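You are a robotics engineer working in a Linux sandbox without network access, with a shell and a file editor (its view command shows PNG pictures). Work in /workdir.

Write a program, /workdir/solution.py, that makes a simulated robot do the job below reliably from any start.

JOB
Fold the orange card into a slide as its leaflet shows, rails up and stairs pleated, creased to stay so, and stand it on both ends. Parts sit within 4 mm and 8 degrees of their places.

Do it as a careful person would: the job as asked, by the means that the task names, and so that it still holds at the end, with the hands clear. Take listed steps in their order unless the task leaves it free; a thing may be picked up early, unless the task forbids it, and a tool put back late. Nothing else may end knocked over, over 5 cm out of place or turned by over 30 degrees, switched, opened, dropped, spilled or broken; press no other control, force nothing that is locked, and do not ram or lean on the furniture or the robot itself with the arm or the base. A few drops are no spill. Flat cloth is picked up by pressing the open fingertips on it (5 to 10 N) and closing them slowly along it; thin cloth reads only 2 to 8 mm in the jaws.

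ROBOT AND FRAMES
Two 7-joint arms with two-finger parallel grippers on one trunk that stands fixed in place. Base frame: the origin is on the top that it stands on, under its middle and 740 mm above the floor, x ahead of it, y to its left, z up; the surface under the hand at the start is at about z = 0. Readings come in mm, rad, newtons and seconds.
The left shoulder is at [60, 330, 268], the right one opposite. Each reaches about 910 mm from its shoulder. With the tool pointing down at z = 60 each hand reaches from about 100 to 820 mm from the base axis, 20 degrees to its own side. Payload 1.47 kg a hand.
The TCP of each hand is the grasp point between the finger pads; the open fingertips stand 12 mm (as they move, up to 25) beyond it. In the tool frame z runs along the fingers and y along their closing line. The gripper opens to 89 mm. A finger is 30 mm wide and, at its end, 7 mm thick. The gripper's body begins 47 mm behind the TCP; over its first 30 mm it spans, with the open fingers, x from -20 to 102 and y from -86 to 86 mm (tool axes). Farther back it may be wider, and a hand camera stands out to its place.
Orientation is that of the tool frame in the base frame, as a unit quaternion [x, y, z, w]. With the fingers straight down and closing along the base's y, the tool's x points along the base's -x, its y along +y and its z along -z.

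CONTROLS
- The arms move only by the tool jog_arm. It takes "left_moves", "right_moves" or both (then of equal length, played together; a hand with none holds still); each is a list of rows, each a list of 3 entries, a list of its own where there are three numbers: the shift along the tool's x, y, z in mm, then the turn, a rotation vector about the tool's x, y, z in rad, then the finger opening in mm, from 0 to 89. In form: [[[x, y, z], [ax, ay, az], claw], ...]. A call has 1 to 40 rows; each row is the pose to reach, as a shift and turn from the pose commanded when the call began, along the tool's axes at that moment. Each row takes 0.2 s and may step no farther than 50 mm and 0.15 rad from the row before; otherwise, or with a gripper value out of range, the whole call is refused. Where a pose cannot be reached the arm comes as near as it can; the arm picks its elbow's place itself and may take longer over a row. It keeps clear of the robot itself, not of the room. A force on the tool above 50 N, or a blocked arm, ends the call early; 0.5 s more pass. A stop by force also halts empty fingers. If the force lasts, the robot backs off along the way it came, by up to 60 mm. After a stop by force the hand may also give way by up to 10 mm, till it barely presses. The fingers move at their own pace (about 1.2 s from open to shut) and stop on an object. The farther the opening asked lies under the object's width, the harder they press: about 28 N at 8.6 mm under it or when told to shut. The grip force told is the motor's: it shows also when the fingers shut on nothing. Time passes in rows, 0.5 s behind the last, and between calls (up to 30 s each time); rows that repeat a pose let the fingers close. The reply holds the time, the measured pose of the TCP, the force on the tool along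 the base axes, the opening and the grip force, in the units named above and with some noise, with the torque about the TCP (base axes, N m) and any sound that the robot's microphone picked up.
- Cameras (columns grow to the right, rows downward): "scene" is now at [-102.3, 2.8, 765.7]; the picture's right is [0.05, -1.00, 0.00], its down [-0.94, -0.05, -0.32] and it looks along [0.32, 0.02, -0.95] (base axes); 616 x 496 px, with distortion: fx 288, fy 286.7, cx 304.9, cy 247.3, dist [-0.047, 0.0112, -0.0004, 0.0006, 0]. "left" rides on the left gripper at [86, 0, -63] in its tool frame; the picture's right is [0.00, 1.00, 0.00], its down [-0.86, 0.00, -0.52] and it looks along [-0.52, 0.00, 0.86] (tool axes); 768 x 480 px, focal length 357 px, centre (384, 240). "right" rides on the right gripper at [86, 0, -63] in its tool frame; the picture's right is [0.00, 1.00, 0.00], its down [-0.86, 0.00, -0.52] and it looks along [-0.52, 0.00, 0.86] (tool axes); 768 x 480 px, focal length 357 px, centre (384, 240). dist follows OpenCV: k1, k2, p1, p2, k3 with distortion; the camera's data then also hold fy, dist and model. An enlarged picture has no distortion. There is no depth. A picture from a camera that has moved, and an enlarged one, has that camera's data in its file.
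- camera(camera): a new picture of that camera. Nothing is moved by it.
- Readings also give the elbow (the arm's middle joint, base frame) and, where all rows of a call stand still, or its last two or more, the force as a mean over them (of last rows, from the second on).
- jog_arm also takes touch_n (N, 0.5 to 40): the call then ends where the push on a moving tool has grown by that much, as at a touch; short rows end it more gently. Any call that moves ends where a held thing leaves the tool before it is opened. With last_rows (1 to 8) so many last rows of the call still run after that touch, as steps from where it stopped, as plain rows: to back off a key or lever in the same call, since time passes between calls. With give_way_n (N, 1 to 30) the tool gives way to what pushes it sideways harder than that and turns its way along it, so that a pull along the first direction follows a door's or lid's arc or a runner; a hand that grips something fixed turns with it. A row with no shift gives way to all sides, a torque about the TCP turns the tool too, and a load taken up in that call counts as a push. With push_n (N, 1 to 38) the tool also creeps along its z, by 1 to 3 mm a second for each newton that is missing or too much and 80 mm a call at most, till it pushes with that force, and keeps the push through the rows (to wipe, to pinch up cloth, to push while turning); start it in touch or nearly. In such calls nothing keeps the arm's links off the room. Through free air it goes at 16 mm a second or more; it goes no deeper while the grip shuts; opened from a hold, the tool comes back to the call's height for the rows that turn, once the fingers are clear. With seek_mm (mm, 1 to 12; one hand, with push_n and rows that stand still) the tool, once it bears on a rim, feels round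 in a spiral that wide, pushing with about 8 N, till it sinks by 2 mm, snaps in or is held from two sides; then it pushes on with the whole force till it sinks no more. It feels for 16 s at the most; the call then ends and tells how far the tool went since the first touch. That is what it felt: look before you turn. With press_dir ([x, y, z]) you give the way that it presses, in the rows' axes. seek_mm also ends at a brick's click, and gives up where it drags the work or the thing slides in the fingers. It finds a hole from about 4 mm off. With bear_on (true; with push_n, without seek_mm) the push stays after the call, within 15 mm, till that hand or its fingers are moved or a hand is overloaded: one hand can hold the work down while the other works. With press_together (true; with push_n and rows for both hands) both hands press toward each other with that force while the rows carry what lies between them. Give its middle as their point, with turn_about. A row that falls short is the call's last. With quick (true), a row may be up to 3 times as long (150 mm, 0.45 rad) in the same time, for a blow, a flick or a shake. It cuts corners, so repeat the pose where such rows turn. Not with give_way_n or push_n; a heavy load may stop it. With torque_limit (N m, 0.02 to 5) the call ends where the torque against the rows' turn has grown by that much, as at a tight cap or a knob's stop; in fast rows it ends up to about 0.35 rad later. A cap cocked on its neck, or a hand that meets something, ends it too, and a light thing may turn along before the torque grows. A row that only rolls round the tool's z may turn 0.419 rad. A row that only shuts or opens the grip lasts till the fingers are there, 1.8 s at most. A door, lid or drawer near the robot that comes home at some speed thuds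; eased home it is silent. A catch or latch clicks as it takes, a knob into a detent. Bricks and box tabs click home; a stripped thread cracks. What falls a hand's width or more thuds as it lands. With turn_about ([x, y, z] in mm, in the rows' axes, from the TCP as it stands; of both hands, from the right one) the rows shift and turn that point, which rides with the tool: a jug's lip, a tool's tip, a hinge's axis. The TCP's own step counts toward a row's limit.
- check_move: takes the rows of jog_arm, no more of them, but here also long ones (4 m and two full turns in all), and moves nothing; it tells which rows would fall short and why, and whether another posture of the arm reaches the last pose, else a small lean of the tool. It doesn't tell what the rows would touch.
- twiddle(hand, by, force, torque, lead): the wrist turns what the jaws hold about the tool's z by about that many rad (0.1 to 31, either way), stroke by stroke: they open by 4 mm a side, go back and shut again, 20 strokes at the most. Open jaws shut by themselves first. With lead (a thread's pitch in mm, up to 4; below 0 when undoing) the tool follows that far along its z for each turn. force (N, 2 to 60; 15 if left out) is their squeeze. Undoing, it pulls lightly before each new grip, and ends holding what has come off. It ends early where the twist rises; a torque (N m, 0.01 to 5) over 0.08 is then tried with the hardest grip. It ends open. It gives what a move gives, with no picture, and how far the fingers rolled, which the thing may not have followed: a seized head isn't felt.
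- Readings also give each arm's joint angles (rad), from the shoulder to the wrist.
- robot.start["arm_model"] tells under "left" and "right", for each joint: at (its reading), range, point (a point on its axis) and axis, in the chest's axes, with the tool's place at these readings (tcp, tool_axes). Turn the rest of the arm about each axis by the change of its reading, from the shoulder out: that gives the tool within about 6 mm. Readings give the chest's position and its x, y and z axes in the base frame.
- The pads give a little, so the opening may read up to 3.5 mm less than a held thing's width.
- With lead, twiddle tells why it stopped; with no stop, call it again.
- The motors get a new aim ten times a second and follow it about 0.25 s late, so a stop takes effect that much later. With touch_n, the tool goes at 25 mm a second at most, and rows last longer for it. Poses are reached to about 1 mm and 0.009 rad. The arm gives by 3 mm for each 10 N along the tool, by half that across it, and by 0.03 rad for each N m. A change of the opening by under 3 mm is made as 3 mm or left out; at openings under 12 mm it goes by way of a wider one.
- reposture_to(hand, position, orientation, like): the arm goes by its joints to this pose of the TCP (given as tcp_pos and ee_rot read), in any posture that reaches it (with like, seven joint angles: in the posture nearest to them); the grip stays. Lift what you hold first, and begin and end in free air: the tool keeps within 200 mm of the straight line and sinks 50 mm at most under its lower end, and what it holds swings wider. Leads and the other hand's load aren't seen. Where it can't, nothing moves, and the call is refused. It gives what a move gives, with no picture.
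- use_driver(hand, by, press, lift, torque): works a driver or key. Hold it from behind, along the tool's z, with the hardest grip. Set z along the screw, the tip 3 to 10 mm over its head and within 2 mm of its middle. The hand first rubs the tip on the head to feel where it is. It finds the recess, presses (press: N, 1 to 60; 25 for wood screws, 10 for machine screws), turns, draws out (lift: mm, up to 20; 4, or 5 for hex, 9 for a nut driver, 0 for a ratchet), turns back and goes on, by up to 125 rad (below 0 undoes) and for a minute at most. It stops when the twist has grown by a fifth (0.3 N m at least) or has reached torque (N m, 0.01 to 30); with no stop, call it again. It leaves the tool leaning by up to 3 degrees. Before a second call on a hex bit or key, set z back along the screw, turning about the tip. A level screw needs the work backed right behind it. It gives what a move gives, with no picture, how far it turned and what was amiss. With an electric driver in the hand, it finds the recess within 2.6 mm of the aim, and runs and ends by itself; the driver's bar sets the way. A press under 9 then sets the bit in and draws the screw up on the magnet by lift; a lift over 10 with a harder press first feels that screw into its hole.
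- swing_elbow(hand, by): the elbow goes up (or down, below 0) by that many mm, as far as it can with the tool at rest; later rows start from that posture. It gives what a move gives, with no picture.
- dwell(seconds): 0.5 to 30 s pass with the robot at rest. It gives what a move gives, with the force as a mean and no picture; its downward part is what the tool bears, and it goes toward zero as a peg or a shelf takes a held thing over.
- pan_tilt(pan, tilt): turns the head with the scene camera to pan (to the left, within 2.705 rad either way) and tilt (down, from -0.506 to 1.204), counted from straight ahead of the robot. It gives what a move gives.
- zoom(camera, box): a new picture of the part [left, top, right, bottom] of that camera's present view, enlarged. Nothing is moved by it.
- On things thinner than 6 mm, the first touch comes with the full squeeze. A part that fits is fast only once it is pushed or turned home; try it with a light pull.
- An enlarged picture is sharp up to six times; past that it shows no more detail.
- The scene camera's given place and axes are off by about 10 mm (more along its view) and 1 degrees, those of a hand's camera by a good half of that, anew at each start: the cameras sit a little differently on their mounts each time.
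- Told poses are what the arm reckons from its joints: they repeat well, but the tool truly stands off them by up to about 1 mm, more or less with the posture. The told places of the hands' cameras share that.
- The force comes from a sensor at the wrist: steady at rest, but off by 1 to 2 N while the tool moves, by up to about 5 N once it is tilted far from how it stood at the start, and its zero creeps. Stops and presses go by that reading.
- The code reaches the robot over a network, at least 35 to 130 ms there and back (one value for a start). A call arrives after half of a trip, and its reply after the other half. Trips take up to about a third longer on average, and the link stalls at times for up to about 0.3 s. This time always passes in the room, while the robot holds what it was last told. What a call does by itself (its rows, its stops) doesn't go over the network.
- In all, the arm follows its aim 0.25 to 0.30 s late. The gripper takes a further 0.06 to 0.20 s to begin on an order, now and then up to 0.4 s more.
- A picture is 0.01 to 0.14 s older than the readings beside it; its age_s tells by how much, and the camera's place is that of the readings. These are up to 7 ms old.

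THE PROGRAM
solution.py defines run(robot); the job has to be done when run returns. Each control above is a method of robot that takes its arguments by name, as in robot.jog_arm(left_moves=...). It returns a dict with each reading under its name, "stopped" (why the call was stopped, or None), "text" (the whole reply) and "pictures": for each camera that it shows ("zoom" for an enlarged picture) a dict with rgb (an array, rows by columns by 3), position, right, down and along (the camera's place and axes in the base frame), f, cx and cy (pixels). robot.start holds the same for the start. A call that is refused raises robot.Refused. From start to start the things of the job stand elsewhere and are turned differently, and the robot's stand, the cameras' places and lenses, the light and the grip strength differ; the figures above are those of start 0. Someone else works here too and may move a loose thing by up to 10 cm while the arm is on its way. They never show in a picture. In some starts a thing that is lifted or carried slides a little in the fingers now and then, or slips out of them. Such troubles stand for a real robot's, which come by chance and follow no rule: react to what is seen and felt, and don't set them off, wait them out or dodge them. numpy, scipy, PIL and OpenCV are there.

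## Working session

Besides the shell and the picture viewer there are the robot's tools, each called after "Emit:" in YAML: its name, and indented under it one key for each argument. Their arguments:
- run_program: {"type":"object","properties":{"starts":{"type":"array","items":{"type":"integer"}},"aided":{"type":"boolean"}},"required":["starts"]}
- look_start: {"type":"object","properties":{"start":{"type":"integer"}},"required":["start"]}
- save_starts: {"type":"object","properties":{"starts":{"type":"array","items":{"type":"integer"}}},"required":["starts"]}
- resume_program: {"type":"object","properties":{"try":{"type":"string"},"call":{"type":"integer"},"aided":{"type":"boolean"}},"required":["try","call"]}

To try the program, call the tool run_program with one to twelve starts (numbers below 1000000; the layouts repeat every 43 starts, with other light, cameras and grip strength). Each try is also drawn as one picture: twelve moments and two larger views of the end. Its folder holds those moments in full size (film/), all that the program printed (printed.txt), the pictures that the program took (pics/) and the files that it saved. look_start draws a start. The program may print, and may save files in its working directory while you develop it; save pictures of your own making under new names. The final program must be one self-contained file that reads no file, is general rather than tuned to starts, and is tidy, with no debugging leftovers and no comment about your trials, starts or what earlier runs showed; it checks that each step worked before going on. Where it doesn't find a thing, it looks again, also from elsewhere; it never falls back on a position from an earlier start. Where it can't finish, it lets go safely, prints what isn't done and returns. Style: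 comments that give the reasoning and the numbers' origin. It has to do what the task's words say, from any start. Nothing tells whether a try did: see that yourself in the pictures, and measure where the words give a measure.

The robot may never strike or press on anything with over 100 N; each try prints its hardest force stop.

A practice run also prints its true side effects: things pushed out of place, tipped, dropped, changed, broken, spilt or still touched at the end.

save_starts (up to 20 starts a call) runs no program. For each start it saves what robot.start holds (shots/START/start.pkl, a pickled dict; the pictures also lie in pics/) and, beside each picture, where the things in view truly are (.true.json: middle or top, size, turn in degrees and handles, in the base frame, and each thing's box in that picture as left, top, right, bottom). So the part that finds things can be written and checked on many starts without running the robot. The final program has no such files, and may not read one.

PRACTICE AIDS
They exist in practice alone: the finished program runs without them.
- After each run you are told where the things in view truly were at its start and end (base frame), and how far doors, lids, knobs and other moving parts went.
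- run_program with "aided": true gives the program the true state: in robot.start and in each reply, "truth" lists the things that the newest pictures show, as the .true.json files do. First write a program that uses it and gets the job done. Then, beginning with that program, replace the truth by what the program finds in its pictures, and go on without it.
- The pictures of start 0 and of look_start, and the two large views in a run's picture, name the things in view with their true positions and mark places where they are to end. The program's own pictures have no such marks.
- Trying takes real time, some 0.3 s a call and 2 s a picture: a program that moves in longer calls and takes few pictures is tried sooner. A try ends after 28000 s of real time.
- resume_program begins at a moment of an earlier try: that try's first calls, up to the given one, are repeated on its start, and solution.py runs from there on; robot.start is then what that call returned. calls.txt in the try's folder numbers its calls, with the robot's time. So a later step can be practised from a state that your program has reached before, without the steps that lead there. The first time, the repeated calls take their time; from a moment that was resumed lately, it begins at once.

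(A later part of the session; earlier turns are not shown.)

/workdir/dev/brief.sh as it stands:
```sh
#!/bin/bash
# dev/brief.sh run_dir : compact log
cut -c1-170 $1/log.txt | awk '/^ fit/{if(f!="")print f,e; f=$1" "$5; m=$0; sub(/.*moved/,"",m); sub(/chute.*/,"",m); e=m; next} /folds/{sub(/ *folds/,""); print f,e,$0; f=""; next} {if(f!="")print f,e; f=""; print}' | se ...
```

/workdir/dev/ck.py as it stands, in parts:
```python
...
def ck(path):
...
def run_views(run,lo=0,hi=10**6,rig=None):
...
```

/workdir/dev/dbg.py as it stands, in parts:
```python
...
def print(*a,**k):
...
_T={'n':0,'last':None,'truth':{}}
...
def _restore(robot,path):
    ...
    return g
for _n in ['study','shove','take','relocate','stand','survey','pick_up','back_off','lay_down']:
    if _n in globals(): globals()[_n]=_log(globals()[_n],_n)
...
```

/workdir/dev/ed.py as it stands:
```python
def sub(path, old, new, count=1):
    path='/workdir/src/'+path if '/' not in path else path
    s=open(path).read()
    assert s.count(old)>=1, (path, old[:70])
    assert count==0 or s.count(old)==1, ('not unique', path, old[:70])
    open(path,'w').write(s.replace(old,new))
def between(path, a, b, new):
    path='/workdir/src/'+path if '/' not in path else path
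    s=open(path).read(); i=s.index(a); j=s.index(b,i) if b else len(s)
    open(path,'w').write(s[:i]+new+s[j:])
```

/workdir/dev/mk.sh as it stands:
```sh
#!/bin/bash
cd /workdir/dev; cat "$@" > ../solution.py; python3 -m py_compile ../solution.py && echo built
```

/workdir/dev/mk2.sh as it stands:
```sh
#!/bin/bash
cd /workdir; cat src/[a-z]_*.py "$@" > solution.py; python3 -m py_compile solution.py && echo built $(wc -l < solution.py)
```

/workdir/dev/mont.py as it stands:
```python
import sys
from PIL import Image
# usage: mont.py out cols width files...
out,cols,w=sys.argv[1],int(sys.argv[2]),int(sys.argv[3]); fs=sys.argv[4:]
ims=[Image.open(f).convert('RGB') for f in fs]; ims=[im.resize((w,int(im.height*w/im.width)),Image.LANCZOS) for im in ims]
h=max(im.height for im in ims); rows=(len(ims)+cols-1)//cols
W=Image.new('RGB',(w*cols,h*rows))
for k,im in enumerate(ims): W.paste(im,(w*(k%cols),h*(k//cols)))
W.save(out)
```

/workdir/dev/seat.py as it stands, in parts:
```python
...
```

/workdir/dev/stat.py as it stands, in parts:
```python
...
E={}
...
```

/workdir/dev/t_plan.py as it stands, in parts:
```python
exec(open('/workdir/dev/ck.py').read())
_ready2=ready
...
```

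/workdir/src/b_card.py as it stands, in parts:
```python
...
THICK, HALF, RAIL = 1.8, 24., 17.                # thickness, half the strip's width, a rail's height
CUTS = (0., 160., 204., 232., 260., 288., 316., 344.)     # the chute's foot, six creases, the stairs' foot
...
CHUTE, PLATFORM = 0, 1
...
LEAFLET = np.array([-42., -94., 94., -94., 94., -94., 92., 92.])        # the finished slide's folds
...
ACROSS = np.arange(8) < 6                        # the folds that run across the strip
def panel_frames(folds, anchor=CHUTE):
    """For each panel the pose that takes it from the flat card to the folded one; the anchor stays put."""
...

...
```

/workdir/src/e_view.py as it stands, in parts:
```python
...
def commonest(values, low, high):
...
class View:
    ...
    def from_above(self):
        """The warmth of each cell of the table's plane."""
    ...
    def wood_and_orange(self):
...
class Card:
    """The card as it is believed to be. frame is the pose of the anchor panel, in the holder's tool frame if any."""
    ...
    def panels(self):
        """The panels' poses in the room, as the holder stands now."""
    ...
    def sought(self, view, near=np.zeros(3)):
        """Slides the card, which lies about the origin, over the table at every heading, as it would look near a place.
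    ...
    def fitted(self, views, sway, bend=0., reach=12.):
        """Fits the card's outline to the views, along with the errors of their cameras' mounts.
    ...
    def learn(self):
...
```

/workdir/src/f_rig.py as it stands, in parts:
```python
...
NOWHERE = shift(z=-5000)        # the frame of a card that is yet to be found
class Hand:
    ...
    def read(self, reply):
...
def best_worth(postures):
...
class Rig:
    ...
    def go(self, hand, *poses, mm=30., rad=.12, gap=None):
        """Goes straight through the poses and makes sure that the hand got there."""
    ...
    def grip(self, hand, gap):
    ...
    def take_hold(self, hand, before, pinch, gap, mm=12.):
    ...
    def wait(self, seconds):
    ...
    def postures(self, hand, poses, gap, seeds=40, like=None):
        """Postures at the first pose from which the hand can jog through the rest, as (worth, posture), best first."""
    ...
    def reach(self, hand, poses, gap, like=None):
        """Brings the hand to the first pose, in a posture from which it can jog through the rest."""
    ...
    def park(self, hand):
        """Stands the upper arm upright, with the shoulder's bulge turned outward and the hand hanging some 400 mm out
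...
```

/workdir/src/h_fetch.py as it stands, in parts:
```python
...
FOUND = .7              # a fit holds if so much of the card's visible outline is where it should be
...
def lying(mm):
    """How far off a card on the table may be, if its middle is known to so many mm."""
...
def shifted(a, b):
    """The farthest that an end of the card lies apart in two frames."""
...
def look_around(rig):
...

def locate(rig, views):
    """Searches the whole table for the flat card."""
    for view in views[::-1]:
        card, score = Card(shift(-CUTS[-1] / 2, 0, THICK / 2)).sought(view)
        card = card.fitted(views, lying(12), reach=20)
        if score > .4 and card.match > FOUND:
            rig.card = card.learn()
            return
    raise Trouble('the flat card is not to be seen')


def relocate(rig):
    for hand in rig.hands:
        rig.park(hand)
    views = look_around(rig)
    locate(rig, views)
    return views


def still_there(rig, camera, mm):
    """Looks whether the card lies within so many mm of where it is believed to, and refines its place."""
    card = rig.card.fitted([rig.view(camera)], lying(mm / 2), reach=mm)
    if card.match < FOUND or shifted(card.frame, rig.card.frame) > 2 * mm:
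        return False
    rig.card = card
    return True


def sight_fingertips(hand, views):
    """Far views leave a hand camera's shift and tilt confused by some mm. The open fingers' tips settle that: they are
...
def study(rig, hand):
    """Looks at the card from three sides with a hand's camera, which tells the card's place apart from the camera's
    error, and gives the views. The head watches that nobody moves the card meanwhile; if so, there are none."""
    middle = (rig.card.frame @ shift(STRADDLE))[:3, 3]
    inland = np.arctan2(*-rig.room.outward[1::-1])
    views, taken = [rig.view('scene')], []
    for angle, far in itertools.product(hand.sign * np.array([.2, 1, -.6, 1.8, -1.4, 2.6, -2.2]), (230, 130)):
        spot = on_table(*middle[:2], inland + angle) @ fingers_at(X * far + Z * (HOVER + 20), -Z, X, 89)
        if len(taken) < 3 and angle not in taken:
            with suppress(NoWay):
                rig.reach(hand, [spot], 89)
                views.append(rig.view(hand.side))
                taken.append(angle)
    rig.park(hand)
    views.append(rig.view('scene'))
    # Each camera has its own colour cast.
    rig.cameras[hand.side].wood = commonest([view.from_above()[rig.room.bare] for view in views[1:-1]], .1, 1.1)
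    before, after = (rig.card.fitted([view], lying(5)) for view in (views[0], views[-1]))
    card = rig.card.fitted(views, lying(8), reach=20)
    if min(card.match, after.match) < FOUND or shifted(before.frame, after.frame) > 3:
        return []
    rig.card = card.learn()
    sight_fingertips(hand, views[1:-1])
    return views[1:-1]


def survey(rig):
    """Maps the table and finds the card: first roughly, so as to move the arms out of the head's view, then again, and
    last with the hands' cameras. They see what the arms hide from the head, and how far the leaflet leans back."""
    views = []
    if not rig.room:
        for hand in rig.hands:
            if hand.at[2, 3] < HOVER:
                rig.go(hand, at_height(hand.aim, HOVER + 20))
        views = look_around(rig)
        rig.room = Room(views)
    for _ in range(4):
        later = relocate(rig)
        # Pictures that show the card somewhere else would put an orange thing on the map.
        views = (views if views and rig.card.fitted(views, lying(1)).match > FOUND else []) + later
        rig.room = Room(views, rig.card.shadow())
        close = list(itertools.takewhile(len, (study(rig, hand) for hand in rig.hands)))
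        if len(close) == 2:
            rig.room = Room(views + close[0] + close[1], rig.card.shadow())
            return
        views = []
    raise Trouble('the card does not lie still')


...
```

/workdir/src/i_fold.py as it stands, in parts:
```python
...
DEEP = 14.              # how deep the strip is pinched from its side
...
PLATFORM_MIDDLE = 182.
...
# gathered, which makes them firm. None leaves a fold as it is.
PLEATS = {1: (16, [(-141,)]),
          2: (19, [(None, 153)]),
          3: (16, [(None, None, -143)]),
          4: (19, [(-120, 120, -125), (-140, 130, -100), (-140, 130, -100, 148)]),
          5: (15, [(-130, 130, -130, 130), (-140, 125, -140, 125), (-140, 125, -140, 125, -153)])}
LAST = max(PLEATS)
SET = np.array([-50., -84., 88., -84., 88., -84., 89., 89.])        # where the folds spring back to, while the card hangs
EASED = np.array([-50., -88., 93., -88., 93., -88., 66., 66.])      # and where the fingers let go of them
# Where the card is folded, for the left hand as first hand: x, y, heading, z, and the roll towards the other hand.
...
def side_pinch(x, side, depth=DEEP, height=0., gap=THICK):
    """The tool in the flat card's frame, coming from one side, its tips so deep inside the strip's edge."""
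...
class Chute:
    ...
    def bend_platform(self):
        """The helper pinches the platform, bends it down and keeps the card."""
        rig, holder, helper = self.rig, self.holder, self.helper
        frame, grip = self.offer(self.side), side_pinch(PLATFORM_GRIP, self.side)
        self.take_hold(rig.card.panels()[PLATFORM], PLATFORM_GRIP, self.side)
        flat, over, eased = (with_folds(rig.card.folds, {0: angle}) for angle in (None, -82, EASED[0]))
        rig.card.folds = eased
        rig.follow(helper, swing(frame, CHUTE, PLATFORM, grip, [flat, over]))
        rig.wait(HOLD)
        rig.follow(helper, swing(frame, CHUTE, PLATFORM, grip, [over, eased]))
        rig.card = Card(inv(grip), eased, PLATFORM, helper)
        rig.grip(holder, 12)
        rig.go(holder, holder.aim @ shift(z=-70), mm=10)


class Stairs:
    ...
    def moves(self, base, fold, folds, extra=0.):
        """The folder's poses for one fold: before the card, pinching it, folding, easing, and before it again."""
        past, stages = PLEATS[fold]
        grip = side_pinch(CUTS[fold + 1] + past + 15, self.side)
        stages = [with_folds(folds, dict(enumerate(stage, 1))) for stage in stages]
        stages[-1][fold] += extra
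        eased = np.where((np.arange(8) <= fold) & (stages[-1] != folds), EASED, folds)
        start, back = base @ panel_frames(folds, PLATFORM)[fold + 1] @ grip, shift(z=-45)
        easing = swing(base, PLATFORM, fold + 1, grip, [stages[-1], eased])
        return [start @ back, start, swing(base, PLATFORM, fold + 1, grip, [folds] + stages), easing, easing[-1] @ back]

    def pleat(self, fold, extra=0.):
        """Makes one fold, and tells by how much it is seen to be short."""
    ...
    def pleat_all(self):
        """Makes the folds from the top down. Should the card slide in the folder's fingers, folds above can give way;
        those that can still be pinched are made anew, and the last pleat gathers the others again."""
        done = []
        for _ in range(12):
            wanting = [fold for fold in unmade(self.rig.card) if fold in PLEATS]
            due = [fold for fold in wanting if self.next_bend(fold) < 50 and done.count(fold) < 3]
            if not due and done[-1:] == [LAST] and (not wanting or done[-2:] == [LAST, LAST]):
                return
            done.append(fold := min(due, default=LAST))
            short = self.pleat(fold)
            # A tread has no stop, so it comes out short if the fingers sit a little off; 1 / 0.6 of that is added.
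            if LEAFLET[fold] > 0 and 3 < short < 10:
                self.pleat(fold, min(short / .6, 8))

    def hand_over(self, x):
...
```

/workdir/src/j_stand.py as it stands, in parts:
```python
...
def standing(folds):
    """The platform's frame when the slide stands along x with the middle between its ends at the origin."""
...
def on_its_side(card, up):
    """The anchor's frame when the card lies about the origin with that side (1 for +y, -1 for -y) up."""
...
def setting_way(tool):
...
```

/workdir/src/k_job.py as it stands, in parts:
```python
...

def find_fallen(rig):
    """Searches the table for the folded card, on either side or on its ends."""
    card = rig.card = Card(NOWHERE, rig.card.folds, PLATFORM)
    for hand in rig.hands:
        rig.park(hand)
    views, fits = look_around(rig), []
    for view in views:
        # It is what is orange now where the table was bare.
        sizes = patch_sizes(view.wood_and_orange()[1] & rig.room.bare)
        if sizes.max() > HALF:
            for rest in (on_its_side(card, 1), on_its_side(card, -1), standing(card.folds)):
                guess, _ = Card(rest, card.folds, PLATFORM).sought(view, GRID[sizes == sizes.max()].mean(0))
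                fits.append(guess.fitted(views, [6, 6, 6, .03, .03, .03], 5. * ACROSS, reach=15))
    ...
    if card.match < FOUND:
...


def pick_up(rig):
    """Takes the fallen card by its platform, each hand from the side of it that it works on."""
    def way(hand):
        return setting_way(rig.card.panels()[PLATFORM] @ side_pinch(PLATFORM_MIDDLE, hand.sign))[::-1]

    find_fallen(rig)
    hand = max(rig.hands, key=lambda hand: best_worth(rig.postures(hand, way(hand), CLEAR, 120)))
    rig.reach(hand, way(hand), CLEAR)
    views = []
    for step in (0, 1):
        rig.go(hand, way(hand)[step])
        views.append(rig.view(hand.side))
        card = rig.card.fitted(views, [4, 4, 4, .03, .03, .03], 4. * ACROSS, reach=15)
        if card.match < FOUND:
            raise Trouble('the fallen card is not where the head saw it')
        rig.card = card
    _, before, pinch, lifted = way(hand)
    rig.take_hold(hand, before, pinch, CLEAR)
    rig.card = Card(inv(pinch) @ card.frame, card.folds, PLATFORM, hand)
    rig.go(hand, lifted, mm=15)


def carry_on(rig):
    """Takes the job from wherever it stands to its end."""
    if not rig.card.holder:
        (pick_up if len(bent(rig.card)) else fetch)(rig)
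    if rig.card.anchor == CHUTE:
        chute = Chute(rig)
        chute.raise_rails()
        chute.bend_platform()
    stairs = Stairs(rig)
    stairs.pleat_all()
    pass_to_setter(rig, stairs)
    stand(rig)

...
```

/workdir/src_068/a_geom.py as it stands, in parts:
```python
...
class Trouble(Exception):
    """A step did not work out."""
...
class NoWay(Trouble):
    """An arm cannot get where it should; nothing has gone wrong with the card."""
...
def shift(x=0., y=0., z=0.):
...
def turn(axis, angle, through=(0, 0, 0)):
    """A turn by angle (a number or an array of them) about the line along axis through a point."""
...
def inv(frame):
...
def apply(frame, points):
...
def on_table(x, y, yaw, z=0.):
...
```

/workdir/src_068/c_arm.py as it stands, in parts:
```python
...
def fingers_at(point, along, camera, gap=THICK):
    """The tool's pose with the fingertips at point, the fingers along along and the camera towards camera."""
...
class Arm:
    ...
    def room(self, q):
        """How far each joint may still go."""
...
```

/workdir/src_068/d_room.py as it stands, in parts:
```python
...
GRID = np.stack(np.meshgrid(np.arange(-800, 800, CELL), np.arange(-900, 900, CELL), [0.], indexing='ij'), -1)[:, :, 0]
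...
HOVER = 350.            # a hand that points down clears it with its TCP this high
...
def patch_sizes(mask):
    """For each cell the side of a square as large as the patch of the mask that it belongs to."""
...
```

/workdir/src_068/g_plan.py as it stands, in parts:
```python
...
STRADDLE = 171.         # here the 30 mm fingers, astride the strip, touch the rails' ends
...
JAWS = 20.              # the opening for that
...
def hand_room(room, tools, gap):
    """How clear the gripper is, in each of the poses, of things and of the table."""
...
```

Emit:
run_program:
  starts: [28,1,22,47,52,58]
  aided: true

```text
start 28: the program ran to its end; ended at 659 s after 321 calls; force stops 0; side effects: none; picture: runs/069_start28/film.png
truly, at the start (base frame, mm): orange card slide middle [131.0, 54.0, 1.0], turned 81.0 degrees; slide leaflet middle [440.0, 43.0, 133.0], turned -78.0 degrees; orange card slide bottom riser middle [170.0, 301.0, 1.0], turned to -0.0 degrees (shut -94.0, open 0.0); orange card slide lower tread middle [166.0, 274.0, 1.0], turned to -0.0 degrees (shut 94.0, open 0.0); orange card slide middle riser middle [162.0, 246.0, 1.0], turned to -0.0 degrees (shut -94.0, open 0.0)
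truly, at the end (base frame, mm): orange card slide middle [76.0, -140.0, 46.0], turned 41.0 degrees; water chute middle [438.0, -667.0, 48.0], turned -90.0 degrees; beaded lane line middle [375.0, -675.0, 23.0], turned -90.0 degrees; wooden parts holder middle [410.0, -675.0, 44.0], turned -90.0 degrees
truly, parts that move: orange card slide bottom riser turns from -94 (shut) to 0 (open) degrees: -0 at the start, -140 to 0.8 on the way, -83.4 at the end; orange card slide lower tread turns from 94 (shut) to 0 (open) degrees: -0 at the start, -0.2 to 148.9 on the way, 87.8 at the end; orange card slide middle riser turns from -94 (shut) to 0 (open) degrees: -0 at the start, -140 to 1.4 on the way, -83 at the end; orange card slide upper tread turns from 94 (shut) to 0 (open) degrees: -0 at the start, -2.3 to 155 on the way, 89.1 at the end; orange card slide top riser turns from -94 (shut) to 0 (open) degrees: -0 at the start, -139.3 to -0 on the way, -82.2 at the end; orange card slide platform turns from -42 (shut) to 0 (open) degrees: -0 at the start, -81.5 to -0 on the way, -44.7 at the end; orange card slide near rail turns from 92 (shut) to 0 (open) degrees: 0 at the start, -0.2 to 147.9 on the way, 88.1 at the end; orange card slide far rail turns from 92 (shut) to 0 (open) degrees: 0 at the start, -1.1 to 147.7 on the way, 88 at the end

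start 1: the program ran to its end; ended at 765 s after 381 calls; force stops 0; side effects: none; picture: runs/069_start1/film.png
truly, at the start (base frame, mm): orange card slide middle [136.0, 42.0, 1.0], turned -124.0 degrees; slide leaflet middle [429.0, -17.0, 133.0], turned -107.0 degrees; orange card slide far rail middle [163.0, 23.0, 1.0], turned to 0.0 degrees (shut 92.0, open 0.0)
truly, at the end (base frame, mm): orange card slide middle [445.0, 359.0, 47.0], turned 155.0 degrees; orange card slide platform middle [366.0, 395.0, 90.0], turned to -46.1 degrees (shut -42.0, open 0.0); water chute middle [438.0, -667.0, 48.0], turned -90.0 degrees; orange card slide top riser middle [347.0, 404.0, 71.0], turned to -82.6 degrees (shut -94.0, open 0.0); orange card slide near rail middle [459.0, 379.0, 55.0], turned to 88.9 degrees (shut 92.0, open 0.0); orange card slide upper tread middle [335.0, 410.0, 56.0], turned to 88.6 degrees (shut 94.0, open 0.0); orange card slide far rail middle [438.0, 335.0, 55.0], turned to 86.0 degrees (shut 92.0, open 0.0); orange card slide middle riser middle [322.0, 416.0, 41.0], turned to -82.9 degrees (shut -94.0, open 0.0); beaded lane line middle [375.0, -675.0, 23.0], turned -90.0 degrees; wooden parts holder middle [410.0, -675.0, 44.0], turned -90.0 degrees
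truly, parts that move: orange card slide far rail turns from 92 (shut) to 0 (open) degrees: 0 at the start, -0.1 to 144.6 on the way, 86 at the end; orange card slide near rail turns from 92 (shut) to 0 (open) degrees: 0 at the start, 0 to 149.2 on the way, 88.9 at the end; orange card slide platform turns from -42 (shut) to 0 (open) degrees: -0 at the start, -82.4 to -0 on the way, -46.1 at the end; orange card slide top riser turns from -94 (shut) to 0 (open) degrees: -0 at the start, -140 to -0 on the way, -82.6 at the end; orange card slide upper tread turns from 94 (shut) to 0 (open) degrees: -0 at the start, -0.5 to 154.4 on the way, 88.6 at the end; orange card slide middle riser turns from -94 (shut) to 0 (open) degrees: -0 at the start, -140 to 0.4 on the way, -82.9 at the end; orange card slide lower tread turns from 94 (shut) to 0 (open) degrees: -0 at the start, -0.2 to 150.1 on the way, 88.6 at the end; orange card slide bottom riser turns from -94 (shut) to 0 (open) degrees: -0 at the start, -140 to 0.4 on the way, -83.4 at the end

start 22: the program ran to its end; ended at 706 s after 357 calls; force stops 0; side effects: none; picture: runs/069_start22/film.png
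truly, at the start (base frame, mm): orange card slide middle [142.0, -32.0, 1.0], turned -89.0 degrees; slide leaflet middle [469.0, -205.0, 133.0], turned -97.0 degrees; orange card slide lower tread middle [146.0, -254.0, 1.0], turned to -0.0 degrees (shut 94.0, open 0.0); orange card slide bottom riser middle [146.0, -282.0, 1.0], turned to -0.0 degrees (shut -94.0, open 0.0); orange card slide middle riser middle [145.0, -226.0, 1.0], turned to -0.0 degrees (shut -94.0, open 0.0); orange card slide upper tread middle [145.0, -198.0, 1.0], turned to -0.0 degrees (shut 94.0, open 0.0); orange card slide top riser middle [144.0, -170.0, 1.0], turned to -0.0 degrees (shut -94.0, open 0.0); orange card slide platform middle [144.0, -134.0, 1.0], turned to -0.0 degrees (shut -42.0, open 0.0); orange card slide far rail middle [174.0, -33.0, 1.0], turned to 0.0 degrees (shut 92.0, open 0.0); orange card slide near rail middle [110.0, -34.0, 1.0], turned to 0.0 degrees (shut 92.0, open 0.0)
truly, at the end (base frame, mm): orange card slide middle [109.0, 96.0, 47.0], turned -58.0 degrees; water chute middle [438.0, -767.0, 48.0], turned -90.0 degrees
truly, parts that move: orange card slide lower tread turns from 94 (shut) to 0 (open) degrees: -0 at the start, -0.2 to 149.5 on the way, 88.4 at the end; orange card slide bottom riser turns from -94 (shut) to 0 (open) degrees: -0 at the start, -140 to 1.3 on the way, -83.4 at the end; orange card slide middle riser turns from -94 (shut) to 0 (open) degrees: -0 at the start, -140 to 0.5 on the way, -83 at the end; orange card slide upper tread turns from 94 (shut) to 0 (open) degrees: -0 at the start, -0.9 to 153 on the way, 88.1 at the end; orange card slide top riser turns from -94 (shut) to 0 (open) degrees: -0 at the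 start, -140 to -0 on the way, -82.7 at the end; orange card slide platform turns from -42 (shut) to 0 (open) degrees: -0 at the start, -81.9 to -0 on the way, -45.4 at the end; orange card slide far rail turns from 92 (shut) to 0 (open) degrees: 0 at the start, 0 to 147.1 on the way, 87.6 at the end; orange card slide near rail turns from 92 (shut) to 0 (open) degrees: 0 at the start, 0 to 147.4 on the way, 87.8 at the end

start 47: the simulator could not run this start; take another

start 52: the program ran to its end; ended at 689 s after 341 calls; force stops 0; side effects: none; picture: runs/069_start52/film.png
truly, at the start (base frame, mm): orange card slide middle [100.0, -115.0, 1.0], turned 73.0 degrees; orange card slide near rail middle [131.0, -123.0, 1.0], turned to 0.0 degrees (shut 92.0, open 0.0); orange card slide top riser middle [141.0, 17.0, 1.0], turned to -0.0 degrees (shut -94.0, open 0.0); orange card slide platform middle [131.0, -17.0, 1.0], turned to -0.0 degrees (shut -42.0, open 0.0); orange card slide upper tread middle [150.0, 44.0, 1.0], turned to -0.0 degrees (shut 94.0, open 0.0); orange card slide middle riser middle [158.0, 70.0, 1.0], turned to -0.0 degrees (shut -94.0, open 0.0); orange card slide lower tread middle [166.0, 97.0, 1.0], turned to -0.0 degrees (shut 94.0, open 0.0); orange card slide bottom riser middle [175.0, 124.0, 1.0], turned to -0.0 degrees (shut -94.0, open 0.0); orange card slide far rail middle [69.0, -104.0, 1.0], turned to 0.0 degrees (shut 92.0, open 0.0)
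truly, at the end (base frame, mm): orange card slide middle [145.0, -6.0, 47.0], turned 91.0 degrees
truly, parts that move: orange card slide near rail turns from 92 (shut) to 0 (open) degrees: 0 at the start, 0 to 149 on the way, 88.8 at the end; orange card slide top riser turns from -94 (shut) to 0 (open) degrees: -0 at the start, -140 to -0 on the way, -82.7 at the end; orange card slide platform turns from -42 (shut) to 0 (open) degrees: -0 at the start, -81.6 to 0.2 on the way, -45.6 at the end; orange card slide upper tread turns from 94 (shut) to 0 (open) degrees: -0 at the start, -0.8 to 153.6 on the way, 88.5 at the end; orange card slide middle riser turns from -94 (shut) to 0 (open) degrees: -0 at the start, -140 to 0.4 on the way, -83 at the end; orange card slide lower tread turns from 94 (shut) to 0 (open) degrees: -0 at the start, -0.3 to 150.6 on the way, 88.7 at the end; orange card slide bottom riser turns from -94 (shut) to 0 (open) degrees: -0 at the start, -140 to 0.5 on the way, -83.4 at the end; orange card slide far rail turns from 92 (shut) to 0 (open) degrees: 0 at the start, -0.9 to 155.4 on the way, 92.8 at the end

start 58: the program ran to its end; ended at 760 s after 385 calls; force stops 0; side effects: none; picture: runs/069_start58/film.png
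truly, at the start (base frame, mm): orange card slide middle [110.0, 168.0, 1.0], turned 59.0 degrees; slide leaflet middle [441.0, 122.0, 133.0], turned -79.0 degrees; orange card slide bottom riser middle [239.0, 383.0, 1.0], turned to -0.0 degrees (shut -94.0, open 0.0); orange card slide lower tread middle [224.0, 359.0, 1.0], turned to -0.0 degrees (shut 94.0, open 0.0); orange card slide middle riser middle [210.0, 335.0, 1.0], turned to -0.0 degrees (shut -94.0, open 0.0); orange card slide upper tread middle [195.0, 311.0, 1.0], turned to -0.0 degrees (shut 94.0, open 0.0); orange card slide near rail middle [139.0, 152.0, 1.0], turned to 0.0 degrees (shut 92.0, open 0.0)
truly, at the end (base frame, mm): orange card slide middle [126.0, -169.0, 47.0], turned -5.0 degrees; water chute middle [438.0, -567.0, 48.0], turned -90.0 degrees; beaded lane line middle [375.0, -575.0, 23.0], turned -90.0 degrees; wooden parts holder middle [410.0, -575.0, 44.0], turned -90.0 degrees; slide tower middle [275.0, -580.0, 41.0], turned -90.0 degrees
truly, parts that move: orange card slide bottom riser turns from -94 (shut) to 0 (open) degrees: -0 at the start, -140 to 1.4 on the way, -83.4 at the end; orange card slide lower tread turns from 94 (shut) to 0 (open) degrees: -0 at the start, -0.2 to 151.1 on the way, 88.9 at the end; orange card slide middle riser turns from -94 (shut) to 0 (open) degrees: -0 at the start, -140 to 2 on the way, -82.4 at the end; orange card slide upper tread turns from 94 (shut) to 0 (open) degrees: -0 at the start, -2.7 to 154.2 on the way, 88.2 at the end; orange card slide near rail turns from 92 (shut) to 0 (open) degrees: 0 at the start, -0.1 to 143.9 on the way, 85.8 at the end; orange card slide top riser turns from -94 (shut) to 0 (open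) degrees: -0 at the start, -138.2 to -0 on the way, -80.6 at the end; orange card slide platform turns from -42 (shut) to 0 (open) degrees: -0 at the start, -82.7 to 0.4 on the way, -45.9 at the end; orange card slide far rail turns from 92 (shut) to 0 (open) degrees: 0 at the start, -0.7 to 146.3 on the way, 87.1 at the end
```

```bash
cd /workdir; python3 dev/seat.py 069; python3 dev/stat.py 069; dev/brief.sh runs/069_start58 | awk '/> __init__/{n++} n>=2' | cut -c1-150 | head -30
```

```text
069_start1 ['crease_rail [ 0.1 -2. ] 0.1', '__init__ [-3.4 -1.1] 1.9', 'hand_over [1.5 1.8] -0.7']
069_start22 ['__init__ [0.1 1. ] -1.9', 'stand [0.5 2. ] -0.5']
069_start28 ['pleat [np.int64(1)] [-0.8 -2. ] 1.0']
069_start52 ['__init__ [ 1.2 -0.5] 3.2', 'crease_rail [ 0.8 -1.2] 3.4', '__init__ [ 1.7 -8.6] 1.6']
069_start58 ['__init__ [ 1.1 -1.7] 0.2', 'start_rail [0.1 3.7] -0.3', 'crease_rail [ 0.2 -2.7] 0.3', 'crease_rail [ 0.6 -2. ] 0.3', 'crease_rail [-0.4  2.4] -0.0', 'stand [1.5 1.6] -0.4']
crease_rail  [ 0.  -0.  -0.1  0.  -0.  -0.   0.4  1.2] [0.1 0.1 0.1 0.1 0.1 0.1 1.2 2.2]
start_rail   [ 0.   0.  -0.   0.   0.  -0.   0.2  1.7] [0.1 0.1 0.1 0.1 0.1 0.1 0.3 2.2]
bend_platform [ 0.  -0.  -0.1  0.  -0.  -0.1 -0.5  0.6] [0.1 0.1 0.1 0.1 0.  0.1 0.8 1.2]
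__init__     [-0.  -0.  -0.4  0.3  0.1 -0.1 -0.5  0.6] [0.3 0.4 0.3 0.4 0.1 0.1 0.8 1.2]
hand_over    [ 0.2 -0.1 -0.5  1.  -0.4  0.2 -0.3  0.2] [0.2 0.4 0.9 0.6 0.6 0.2 0.7 1.3]
pleat [np.int64(1)] [ 0.1 -0.1 -0.1  0.2  0.1  0.1 -0.5  0.7] [0.3 0.1 0.3 0.2 0.2 0.1 0.8 1.2]
pleat [np.int64(2)] [-0.  -0.1 -0.  -0.   0.4  0.1 -0.5  0.7] [0.4 0.4 0.6 0.4 0.2 0.2 0.8 1.2]
pleat [np.int64(3)] [-0.3  0.2  0.4  0.  -0.1  0.1 -0.6  0.7] [0.5 0.4 0.7 0.4 0.2 0.1 0.8 1.1]
pleat [np.int64(4)] [-0.1  0.4 -0.9  0.7 -0.5  0.7 -0.5  0.7] [0.6 0.3 0.4 0.4 0.2 0.4 0.8 1.3]
pleat [np.int64(5)] [-0.1 -0.   0.1  0.8 -1.5  0.9 -0.5  0.7] [0.7 0.3 0.5 0.5 0.2 0.4 0.8 1.3]
stand1       [-0.  -0.  -0.5  1.2 -0.9  0.3 -0.5  0.7] [0.2 0.2 0.5 0.5 0.3 0.3 0.8 1.2]
stand2       [-0.1 -0.  -0.6  1.3 -1.   0.2 -0.5  0.7] [0.3 0.3 0.3 0.5 0.2 0.3 0.8 1.2]
stand3       [ 0.  -0.1 -0.6  1.2 -1.   0.2 -0.5  0.7] [0.3 0.3 0.3 0.5 0.2 0.3 0.8 1.2]
stand4       [-0.1 -0.  -0.6  1.1 -1.   0.2 -0.5  0.7] [0.3 0.3 0.3 0.4 0.2 0.3 0.8 1.2]
stand5       [-0.1  0.  -0.6  1.  -1.   0.2 -0.5  0.7] [0.3 0.3 0.3 0.5 0.2 0.3 0.8 1.2]
stand6       [-0.  -0.1 -0.6  1.2 -0.9  0.2 -0.5  0.7] [0.3 0.3 0.3 0.5 0.2 0.3 0.8 1.2]
stand7       [ 0.2 -0.3 -0.8  0.9 -0.8  0.3 -0.4  0.9] [0.2 0.2 0.6 0.7 0.1 0.5 0.9 1.3]
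stand8       [ 0.2 -1.2  0.2  0.1 -0.7  0.3 -0.3  0.9] [0.1 1.2 0.2 1.2 0.  0.4 1.  0.1]
> __init__  t524 call 276
fit30 0.91 [-0.5 -0.9 -0.6] [ 0.2 -0.2 0.6] [-50.5 -0.8 -0.6 1. -0.1 -0. 86.4 85.6] true [-50.8, -0.2, -0.1, -0.0, -0.0, -0.0, 87.2, 85.8]
> pleat [np.int64(1)] t548 call 294
fit31 1.00 [-0.8 1.1 0.3] [-0.4 0.2 -0.5] [-50.8 -82.9 -0.2 0.4 -0.3 0. 86.4 85.6] true [-50.8, -82.8, -0.1, -0.1, -0.0, -0.0, 87.2, 85.8]
> pleat [np.int64(2)] t577 call 304
fit32 0.98 [-0.1 0.8 0.4] [-0.2 0.1 -0.2] [-51. -85.2 87.6 0.5 0. 0.1 86.4 85.6] true [-50.8, -85.3, 87.9, 0.2, -0.0, -0.0, 87.1, 85.8]
> pleat [np.int64(3)] t608 call 314
fit33 0.99 [-0.1 -0.5 0.3] [0.1 0.1 0.2] [-50.9 -84.4 85.2 -83.5 -0.3 -0.1 86.4 85.6] true [-50.7, -84.2, 84.6, -83.6, -0.0, -0.0, 87.1, 85.8]
> pleat [np.int64(4)] t638 call 324
fit34 0.96 [ 0.1 -0.2 -0. ] [0.3 0. 0.1] [-51. -85.1 88.3 -83.2 88. 1.1 86.4 85.6] true [-50.7, -85.1, 89.0, -84.5, 89.0, -0.0, 87.1, 85.8]
> pleat [np.int64(5)] t671 call 335
fit35 0.99 [-0.2 -0.3 0.4] [-0.2 0.1 -0.1] [-51.1 -85.3 89.9 -84.1 87.9 -82.2 86.4 85.6] true [-50.7, -85.2, 89.2, -84.5, 89.2, -83.5, 87.1, 85.8]
> hand_over [182.0] t708 call 346
fit36 0.99 [ 0.3 0.8 -1.1] [ 0. -0.1 -0.2] [-50.6 -85.3 88.8 -83.5 88.3 -83.2 86.4 85.6] true [-50.7, -85.1, 89.2, -84.5, 89.2, -83.5, 87.1, 85.8]
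> stand [] t726 call 357
fit37 0.97 [ 0.5 -0.8 0.1] [ 0. 0.1 -0.1] [-50.1 -83.7 88.3 -83.3 87.8 -82.9 86.4 85.6] true [-50.3, -83.7, 88.2, -84.0, 88.9, -83.4, 87.1, 85.8]
fit38 1.00 [-0. 0.2 0.1] [-0. 0. -0.] [-50.2 -83.5 87.8 -83.2 87.6 -82.9 86.4 85.6] true [-50.3, -83.7, 88.2, -84.0, 88.9, -83.4, 87.1, 85.8]
fit39 0.97 [0. 0. 0.] [0. 0. 0.] [-47.3 -82.7 87.8 -83. 87.6 -82.9 86.4 85.6] true [-47.3, -82.9, 88.2, -83.7, 88.9, -83.4, 87.1, 85.8]
fit40 0.97 [0. 0. 0.] [0. 0. 0.] [-47.2 -82.7 87.8 -82.9 87.6 -82.9 86.4 85.6] true [-47.3, -82.9, 88.2, -83.6, 88.9, -83.4, 87.1, 85.8]
fit41 0.97 [0. 0. 0.] [0. 0. 0.] [-46.8 -81.7 87.8 -82.7 87.6 -82.9 86.4 85.6] true [-46.8, -82.0, 88.2, -83.2, 88.9, -83.4, 87.1, 85.8]
fit42 0.97 [ 1.5 1.6 -2. ] [-0. -0.2 -0.4] [-45.8 -80.5 87.6 -81.5 88. -83.2 86.4 85.6] true [-45.9, -80.6, 88.2, -82.4, 88.9, -83.4, 87.1, 85.8]
The slide stands on both ends.
END 759.7 [-45.8 -80.5 87.6 -81.5 88. -83.2 86.4 85.6]
```

```bash
cd /workdir; python3 - <<'E'
import sys; sys.path.insert(0,'/workdir/dev')
from ed import *
sub('i_fold.py',"[(-141,)]","[(-144,)]")
sub('i_fold.py',"(None, 153)","(None, 151.5)")
sub('i_fold.py',"(-140, 130, -100, 148)","(-140, 130, -100, 146.5)")
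sub('i_fold.py',"SET = np.array([-50., -84., 88., -84., 88., -84., 89., 89.])    ","SET = np.array([-52., -84., 87.5, -84., 87.5, -84., 89., 89.])  ")
sub('i_fold.py',"EASED = np.array([-50.,","EASED = np.array([-52.,")
sub('i_fold.py',"(None, -82, EASED[0])","(None, -85, EASED[0])")
sub('i_fold.py',"stages[-1][fold] += extra","stages[-1][fold] += extra * np.sign(SET[fold])")
sub('i_fold.py','''            # A tread has no stop, so it comes out short if the fingers sit a little off; 1 / 0.6 of that is added.
            if LEAFLET[fold] > 0 and 3 < short < 10:
                self.pleat(fold, min(short / .6, 8))
''','''            # Fingers that sit 1 mm off bend a fold 2 degrees less. The farther down it is, the less well that is seen.
            if .4 * (fold + 1) < short < 10:
                self.pleat(fold, min(short / .6, 8))
''')
E
grep '^> ' runs/069_start28/log.txt | tail -16 | cut -c1-60
cat > dev/r2.py <<'E'
_run=run
@_guard
def run(robot):
    global Rig
    rig=_restore(robot,_CK)[0]; rig=getattr(rig,'rig',rig); _T['ck']=1
    _sabotage(rig)
    class Rig(Rig):
        def __new__(c,robot): return rig
    _first=[1]; global carry_on; _co=carry_on
    def carry_on(rig):
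        if _first: _first.pop(); raise Trouble('staged')
        _co(rig)
    _T['ck']=0
    _run(robot); print('END',_T['last']['time_s'],rig.card.folds)
def _drop(rig):
    h=rig.card.holder; rig.grip(h,40); rig.wait(2); rig.grip(h,0)
E
```

```text
> shove [] t88 call 66
> take ['right', 1] t144 call 90
> __init__ [<<run_path>.Rig object at 0x7f89137b5940>] t166 
> start_rail [-1] t220 call 136
> crease_rail [-1] t260 call 152
> start_rail [1] t303 call 168
> crease_rail [1] t342 call 184
> bend_platform [] t385 call 200
> __init__ [<<run_path>.Rig object at 0x7f89137b5940>] t422 
> pleat [np.int64(1)] t445 call 229
> pleat [np.int64(2)] t475 call 239
> pleat [np.int64(3)] t506 call 249
> pleat [np.int64(4)] t536 call 259
> pleat [np.int64(5)] t570 call 270
> hand_over [182.0] t606 call 281
> stand [] t624 call 292
```

```bash
cd /workdir; sed -i "s/rig=_restore(robot,_CK)\[0\]; rig=getattr(rig,'rig',rig); _T\['ck'\]=1/rig=[getattr(a,'rig',a) for a in _restore(robot,_CK) if hasattr(a,'rig') or hasattr(a,'room')][0]/" dev/r2.py
cat > dev/r4.py <<'E'
_CK='069_start28/ck292.pkl'
def _sabotage(rig): _drop(rig)
E
dev/mk2.sh dev/dbg.py dev/r2.py dev/r4.py
```

```text
built 1955
```

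Emit:
resume_program:
  try: "069_start28"
  call: 292
  aided: true

```text
start 28: the program ran to its end; ended at 734 s after 53 calls; force stops 0; side effects: none; picture: runs/070_start28/film.png
truly, at the start (base frame, mm): orange card slide middle [131.0, 54.0, 1.0], turned 81.0 degrees; slide leaflet middle [440.0, 43.0, 133.0], turned -78.0 degrees; orange card slide bottom riser middle [170.0, 301.0, 1.0], turned to -0.0 degrees (shut -94.0, open 0.0); orange card slide lower tread middle [166.0, 274.0, 1.0], turned to -0.0 degrees (shut 94.0, open 0.0); orange card slide middle riser middle [162.0, 246.0, 1.0], turned to -0.0 degrees (shut -94.0, open 0.0)
truly, at the end (base frame, mm): orange card slide middle [326.0, -143.0, 17.0], turned 82.0 degrees; water chute middle [438.0, -667.0, 48.0], turned -90.0 degrees; beaded lane line middle [375.0, -675.0, 23.0], turned -90.0 degrees; wooden parts holder middle [410.0, -675.0, 44.0], turned -90.0 degrees
truly, parts that move: orange card slide bottom riser turns from -94 (shut) to 0 (open) degrees: -0 at the start, -140 to 0.7 on the way, -83.2 at the end; orange card slide lower tread turns from 94 (shut) to 0 (open) degrees: -0 at the start, -0.1 to 148.1 on the way, 86.8 at the end; orange card slide middle riser turns from -94 (shut) to 0 (open) degrees: -0 at the start, -140 to 0.5 on the way, -84.5 at the end; orange card slide upper tread turns from 94 (shut) to 0 (open) degrees: -0 at the start, -1.5 to 154.9 on the way, 89.1 at the end; orange card slide top riser turns from -94 (shut) to 0 (open) degrees: -0 at the start, -140 to 0.2 on the way, -86.2 at the end; orange card slide platform turns from -42 (shut) to 0 (open) degrees: -0 at the start, -81.6 to -0 on the way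, -49.2 at the end; orange card slide near rail turns from 92 (shut) to 0 (open) degrees: 0 at the start, -0.2 to 146.3 on the way, 87.1 at the end; orange card slide far rail turns from 92 (shut) to 0 (open) degrees: 0 at the start, -1.1 to 148.7 on the way, 88.7 at the end
Trouble: staged.
Trouble: the fallen card is not to be seen on the table.
Trouble: the fallen card is not to be seen on the table.
Trouble: the fallen card is not to be seen on the table.
Trouble: the fallen card is not to be seen on the table.
Trouble: the fallen card is not to be seen on the table.
Not done: the slide does not stand.
```

```bash
cd /workdir; cut -c1-150 runs/070_start28/log.txt | grep -v folds | head -16; ls runs/070_start28/pics | head -8; python3 dev/mont.py /tmp/m.png 2 616 runs/070_start28/pics/$(ls runs/070_start28/pics | grep 'scene.*png' | tail -1) runs/070_start28/fit04.jpg
```

```text
Trouble: staged.
> back_off [] t625 call 295
> pick_up [] t629 call 298
 fit1 t639 n3 match 0.38 moved [11.9 -5.6 -7.9] [11.2 -0.7  9.2] chute err [-32.9  13.2  31.6] end err [-154.4    8.5  -64. ]
 fit2 t639 n3 match 0.37 moved [ 10.6   1.4 -19.3] [-11.2  -1.2  -8.9] chute err [-31.6  32.7  34.6] end err [-182.5 -178.7  -61. ]
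 fit3 t639 n3 match 0.40 moved [ 2.  -7.6 -5.9] [-1.5  0.1  4. ] chute err [-26.7  49.   35.2] end err [-126.  -220.5 -128.3]
 fit4 t639 n3 match 0.38 moved [11.9 -5.6 -7.9] [11.2 -0.7  9.2] chute err [-32.9  13.2  31.6] end err [-154.4    8.5  -64. ]
 fit5 t639 n3 match 0.37 moved [ 12.1   1.4 -15.9] [-11.4  -1.1  -8.7] chute err [-31.5  33.2  34.8] end err [-182.2 -178.1  -61.4]
 fit6 t639 n3 match 0.39 moved [22.5  3.1  4.3] [-0.7  1.2 -4. ] chute err [-38.7  -9.5  42.4] end err [ -77.9   25.3 -132.2]
 fit7 t639 n3 match 0.37 moved [14.4 -6.4 -5.1] [11.2 -0.6  9.2] chute err [-32.6  12.7  31. ] end err [-154.1    7.8  -64.4]
 fit8 t639 n3 match 0.37 moved [ 12.1   1.4 -15.9] [-11.4  -1.1  -8.7] chute err [-31.5  33.2  34.8] end err [-182.2 -178.1  -61.4]
 fit9 t639 n3 match 0.39 moved [ 1.4 -6.5 -9.8] [-1.2  0.2  2.4] chute err [-26.8  52.3  37.3] end err [-116.8 -227.8 -131. ]
Trouble: the fallen card is not to be seen on the table.
> back_off [] t639 call 306
> pick_up [] t652 call 309
 fit10 t659 n3 match 0.37 moved [14.2 -7.  -4.8] [11.1 -0.5  9.4] chute err [-32.5  12.7  30.8] end err [-153.8    7.6  -64.1]
349_scene.json
349_scene.png
351_scene.json
351_scene.png
353_scene.json
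353_scene.png
358_scene.json
358_scene.png
```

View /tmp/m.png

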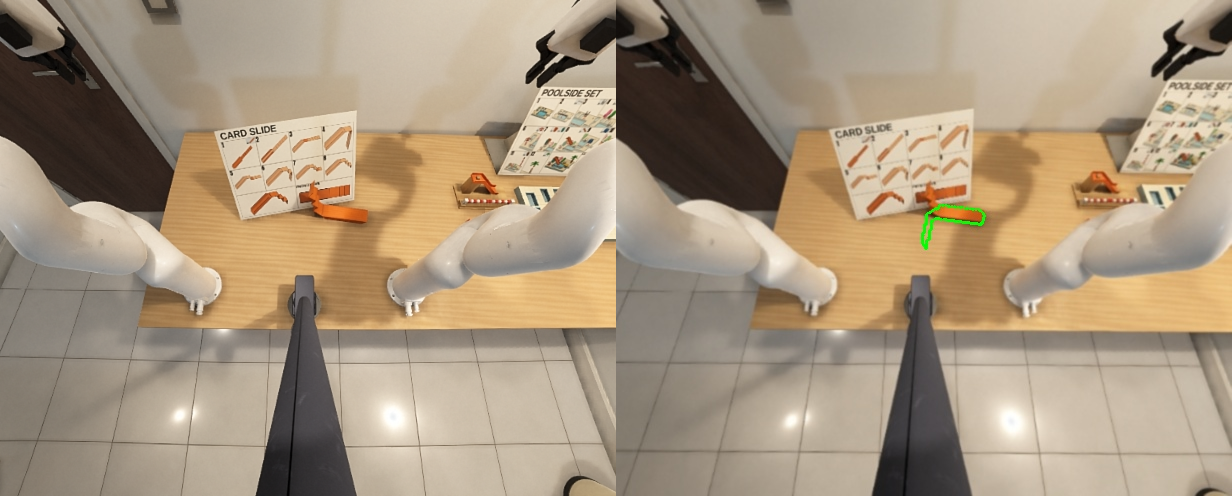

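```bash
cd /workdir; python3 - <<'E'
import sys; sys.path.insert(0,'/workdir/dev')
from ed import *
between('h_fetch.py','def locate(rig, views):','def still_there','''def overlook(rig, hand, middle):
    """Views of a place on the table from three sides, with a hand's camera."""
    inland = np.arctan2(*-rig.room.outward[1::-1])
    views = {}
    for angle, far in itertools.product(hand.sign * np.array([.2, 1, -.6, 1.8, -1.4, 2.6, -2.2]), (230, 130)):
        if len(views) < 3 and angle not in views:
            with suppress(NoWay):
                rig.reach(hand, [on_table(*middle, inland + angle) @ fingers_at(X * far + Z * (HOVER + 20), -Z, X, 89)], 89)
                views[angle] = rig.view(hand.side)
    rig.park(hand)
    if not views:
        raise NoWay(f'the {hand.side} hand does not get over the table')
    # Each camera has its own colour cast.
    rig.cameras[hand.side].wood = commonest([view.from_above()[rig.room.bare] for view in views.values()], .1, 1.1)
    return list(views.values())


def lookouts(rig):
    """Yields sets of views in which to search: the head's, then each hand's of its half of the table."""
    for hand in rig.hands:
        rig.park(hand)
    yield look_around(rig)
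    for hand in rig.hands:
        yield overlook(rig, hand, (150, hand.sign * 150))


def locate(rig, rests=(Card(shift(-CUTS[-1] / 2, 0, THICK / 2)),), sway=lying(12), bend=0.):
    """Searches the whole table for the card in each of the ways in which it may rest. Gives the views that show it."""
    for views in lookouts(rig):
        fits = [Card(NOWHERE)]
        for view, rest in itertools.product(views, rests):
            # A card that has fallen is about where the bare table has turned orange.
            sizes = patch_sizes(view.wood_and_orange()[1] & rig.room.bare)
            guess, score = rest.sought(view, GRID[sizes == sizes.max()].mean(0))
            if score > .4:
                fits.append(guess.fitted(views, sway, bend, reach=20))
        card = max(fits, key=lambda rival: rival.merit)
        if card.match > FOUND:
            rig.card = card.learn()
            return views
    raise Trouble('the card is not to be seen on the table')


''')
between('h_fetch.py','''    middle = (rig.card.frame @ shift(STRADDLE))[:3, 3]''','def survey','''    first = rig.view('scene')
    views = overlook(rig, hand, (rig.card.frame @ shift(STRADDLE))[:2, 3])
    last = rig.view('scene')
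    before, after = (rig.card.fitted([view], lying(5)) for view in (first, last))
    card = rig.card.fitted([first, *views, last], lying(8), reach=20)
    if min(card.match, after.match) < FOUND or shifted(before.frame, after.frame) > 3:
        return []
    rig.card = card.learn()
    sight_fingertips(hand, views)
    return views


''')
sub('h_fetch.py','relocate(rig)','locate(rig)',0)
between('k_job.py','def find_fallen','def carry_on','''def pick_up(rig):
    """Finds the fallen slide, on either side, on its ends or upside down on its rails, and takes it by its platform.

    Each hand takes the side of the card that it works on. Close to the table it has to come in at a slant."""
    def way(hand, slant):
        grip = turn(Z, slant, (PLATFORM_MIDDLE, hand.sign * (HALF - DEEP / 2), 0)) @ side_pinch(PLATFORM_MIDDLE, hand.sign)
        return setting_way(rig.card.panels()[PLATFORM] @ grip)[::-1]

    def worth(choice):
        return best_worth(rig.postures(choice[0], way(*choice), JAWS, 120)) - 40 * abs(choice[1])

    card = rig.card = Card(NOWHERE, rig.card.folds, PLATFORM)
    upside_down = shift(-CUTS[1] * 3 / 4, 0, RAIL) @ turn(X, np.pi) @ panel_frames(card.folds)[PLATFORM]
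    rests = on_its_side(card, 1), on_its_side(card, -1), standing(card.folds), upside_down
    sway, bend = [5, 5, 5, .03, .03, .03], 4. * ACROSS
    locate(rig, [Card(rest, card.folds, PLATFORM) for rest in rests], sway, bend)
    # At a slant of 0.5 rad the fingers just fit between the platform's creases.
    hand, slant = max(itertools.product(rig.hands, (0, .5, -.5)), key=worth)
    rig.reach(hand, way(hand, slant), JAWS)
    views = []
    for step in (0, 1):
        rig.go(hand, way(hand, slant)[step])
        views.append(rig.view(hand.side))
        card = rig.card.fitted(views, sway, bend, reach=15)
        if card.match < FOUND:
            raise Trouble('the fallen card is not where it was seen')
        rig.card = card
    _, before, pinch, lifted = way(hand, slant)
    rig.take_hold(hand, before, pinch, JAWS)
    rig.card = Card(inv(pinch) @ card.frame, card.folds, PLATFORM, hand)
    rig.go(hand, lifted, mm=15)


''')
E
sed -i "s/'relocate',//" dev/dbg.py; sed -i "s/'study','shove'/'study','locate','shove'/" dev/dbg.py
cat > dev/t_fall.py <<'E'
exec(open('/workdir/dev/ck.py').read())
rig=ck('069_start28/ck292.pkl')[0]; views=run_views('070_start28',349,353,rig); print([v.name for v in views])
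card=Card(NOWHERE,rig.card.folds,PLATFORM)
ud=shift(-CUTS[1]*3/4,0,RAIL)@turn(X,np.pi)@panel_frames(card.folds)[PLATFORM]
for rest in (on_its_side(card,1),on_its_side(card,-1),standing(card.folds),ud):
    view=views[-1]; t=time.time()
    sizes=patch_sizes(view.wood_and_orange()[1]&rig.room.bare)
    g,s=Card(rest,card.folds,PLATFORM).sought(view,GRID[sizes==sizes.max()].mean(0))
    c=g.fitted(views,[5,5,5,.03,.03,.03],4.*ACROSS,reach=20)
    print('score %.2f match %.2f merit %.0f'%(s,c.match,c.merit),apply(c.panels()[0],np.array([[80.,0,0]])),c.folds,'%.1f s'%(time.time()-t))
rig.card=c
for h in rig.hands: h.q=h.parked if np.isfinite(h.parked).all() else h.q
for hand,slant in itertools.product(rig.hands,(0,.5,-.5)):
    grip=turn(Z,slant,(PLATFORM_MIDDLE,hand.sign*(HALF-DEEP/2),0))@side_pinch(PLATFORM_MIDDLE,hand.sign); tool=c.panels()[PLATFORM]@grip
    print(hand.side,slant,hand_room(rig.room,tool,JAWS),best_worth(rig.postures(hand,setting_way(tool)[::-1],JAWS,120)))
E
OMP_NUM_THREADS=1 python3 dev/t_fall.py
```

```text
['349_scene', '351_scene', '353_scene']
score 0.58 match 0.38 merit -167 [[ 296.34 -131.63   42.96]] [-51.34 -86.19  88.86 -83.67  87.71 -83.47  86.69  90.91] 1.3 s
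score 0.55 match 0.36 merit -177 [[ 300.63 -109.46   42.16]] [-49.36 -86.32  88.86 -83.67  87.71 -83.47  86.69  90.91] 1.3 s
score 0.50 match 0.39 merit -156 [[298.37 -90.82  55.78]] [-37.57 -83.4   88.86 -83.67  87.71 -83.47  86.69  90.91] 1.3 s
score 0.61 match 0.74 merit 91 [[ 320.99 -138.6    26.33]] [-49.03 -80.11  94.53 -79.23  83.37 -87.    86.69  90.91] 1.4 s
left 0 -44.0 -inf
left 0.5 -44.0 -inf
left -0.5 -44.0 -inf
right 0 -20.674051720038932 -inf
right 0.5 18.101272887418155 21.08957054722126
right -0.5 -44.0 -inf
```

```bash
cd /workdir; sed -i 's/sway, bend = \[5, 5, 5, .03, .03, .03\], 4. \* ACROSS/sway, bend = [5, 5, 5, .03, .03, .03], 2. * ACROSS/' src/k_job.py; dev/mk2.sh dev/dbg.py dev/r2.py dev/r4.py
```

```text
built 1960
```

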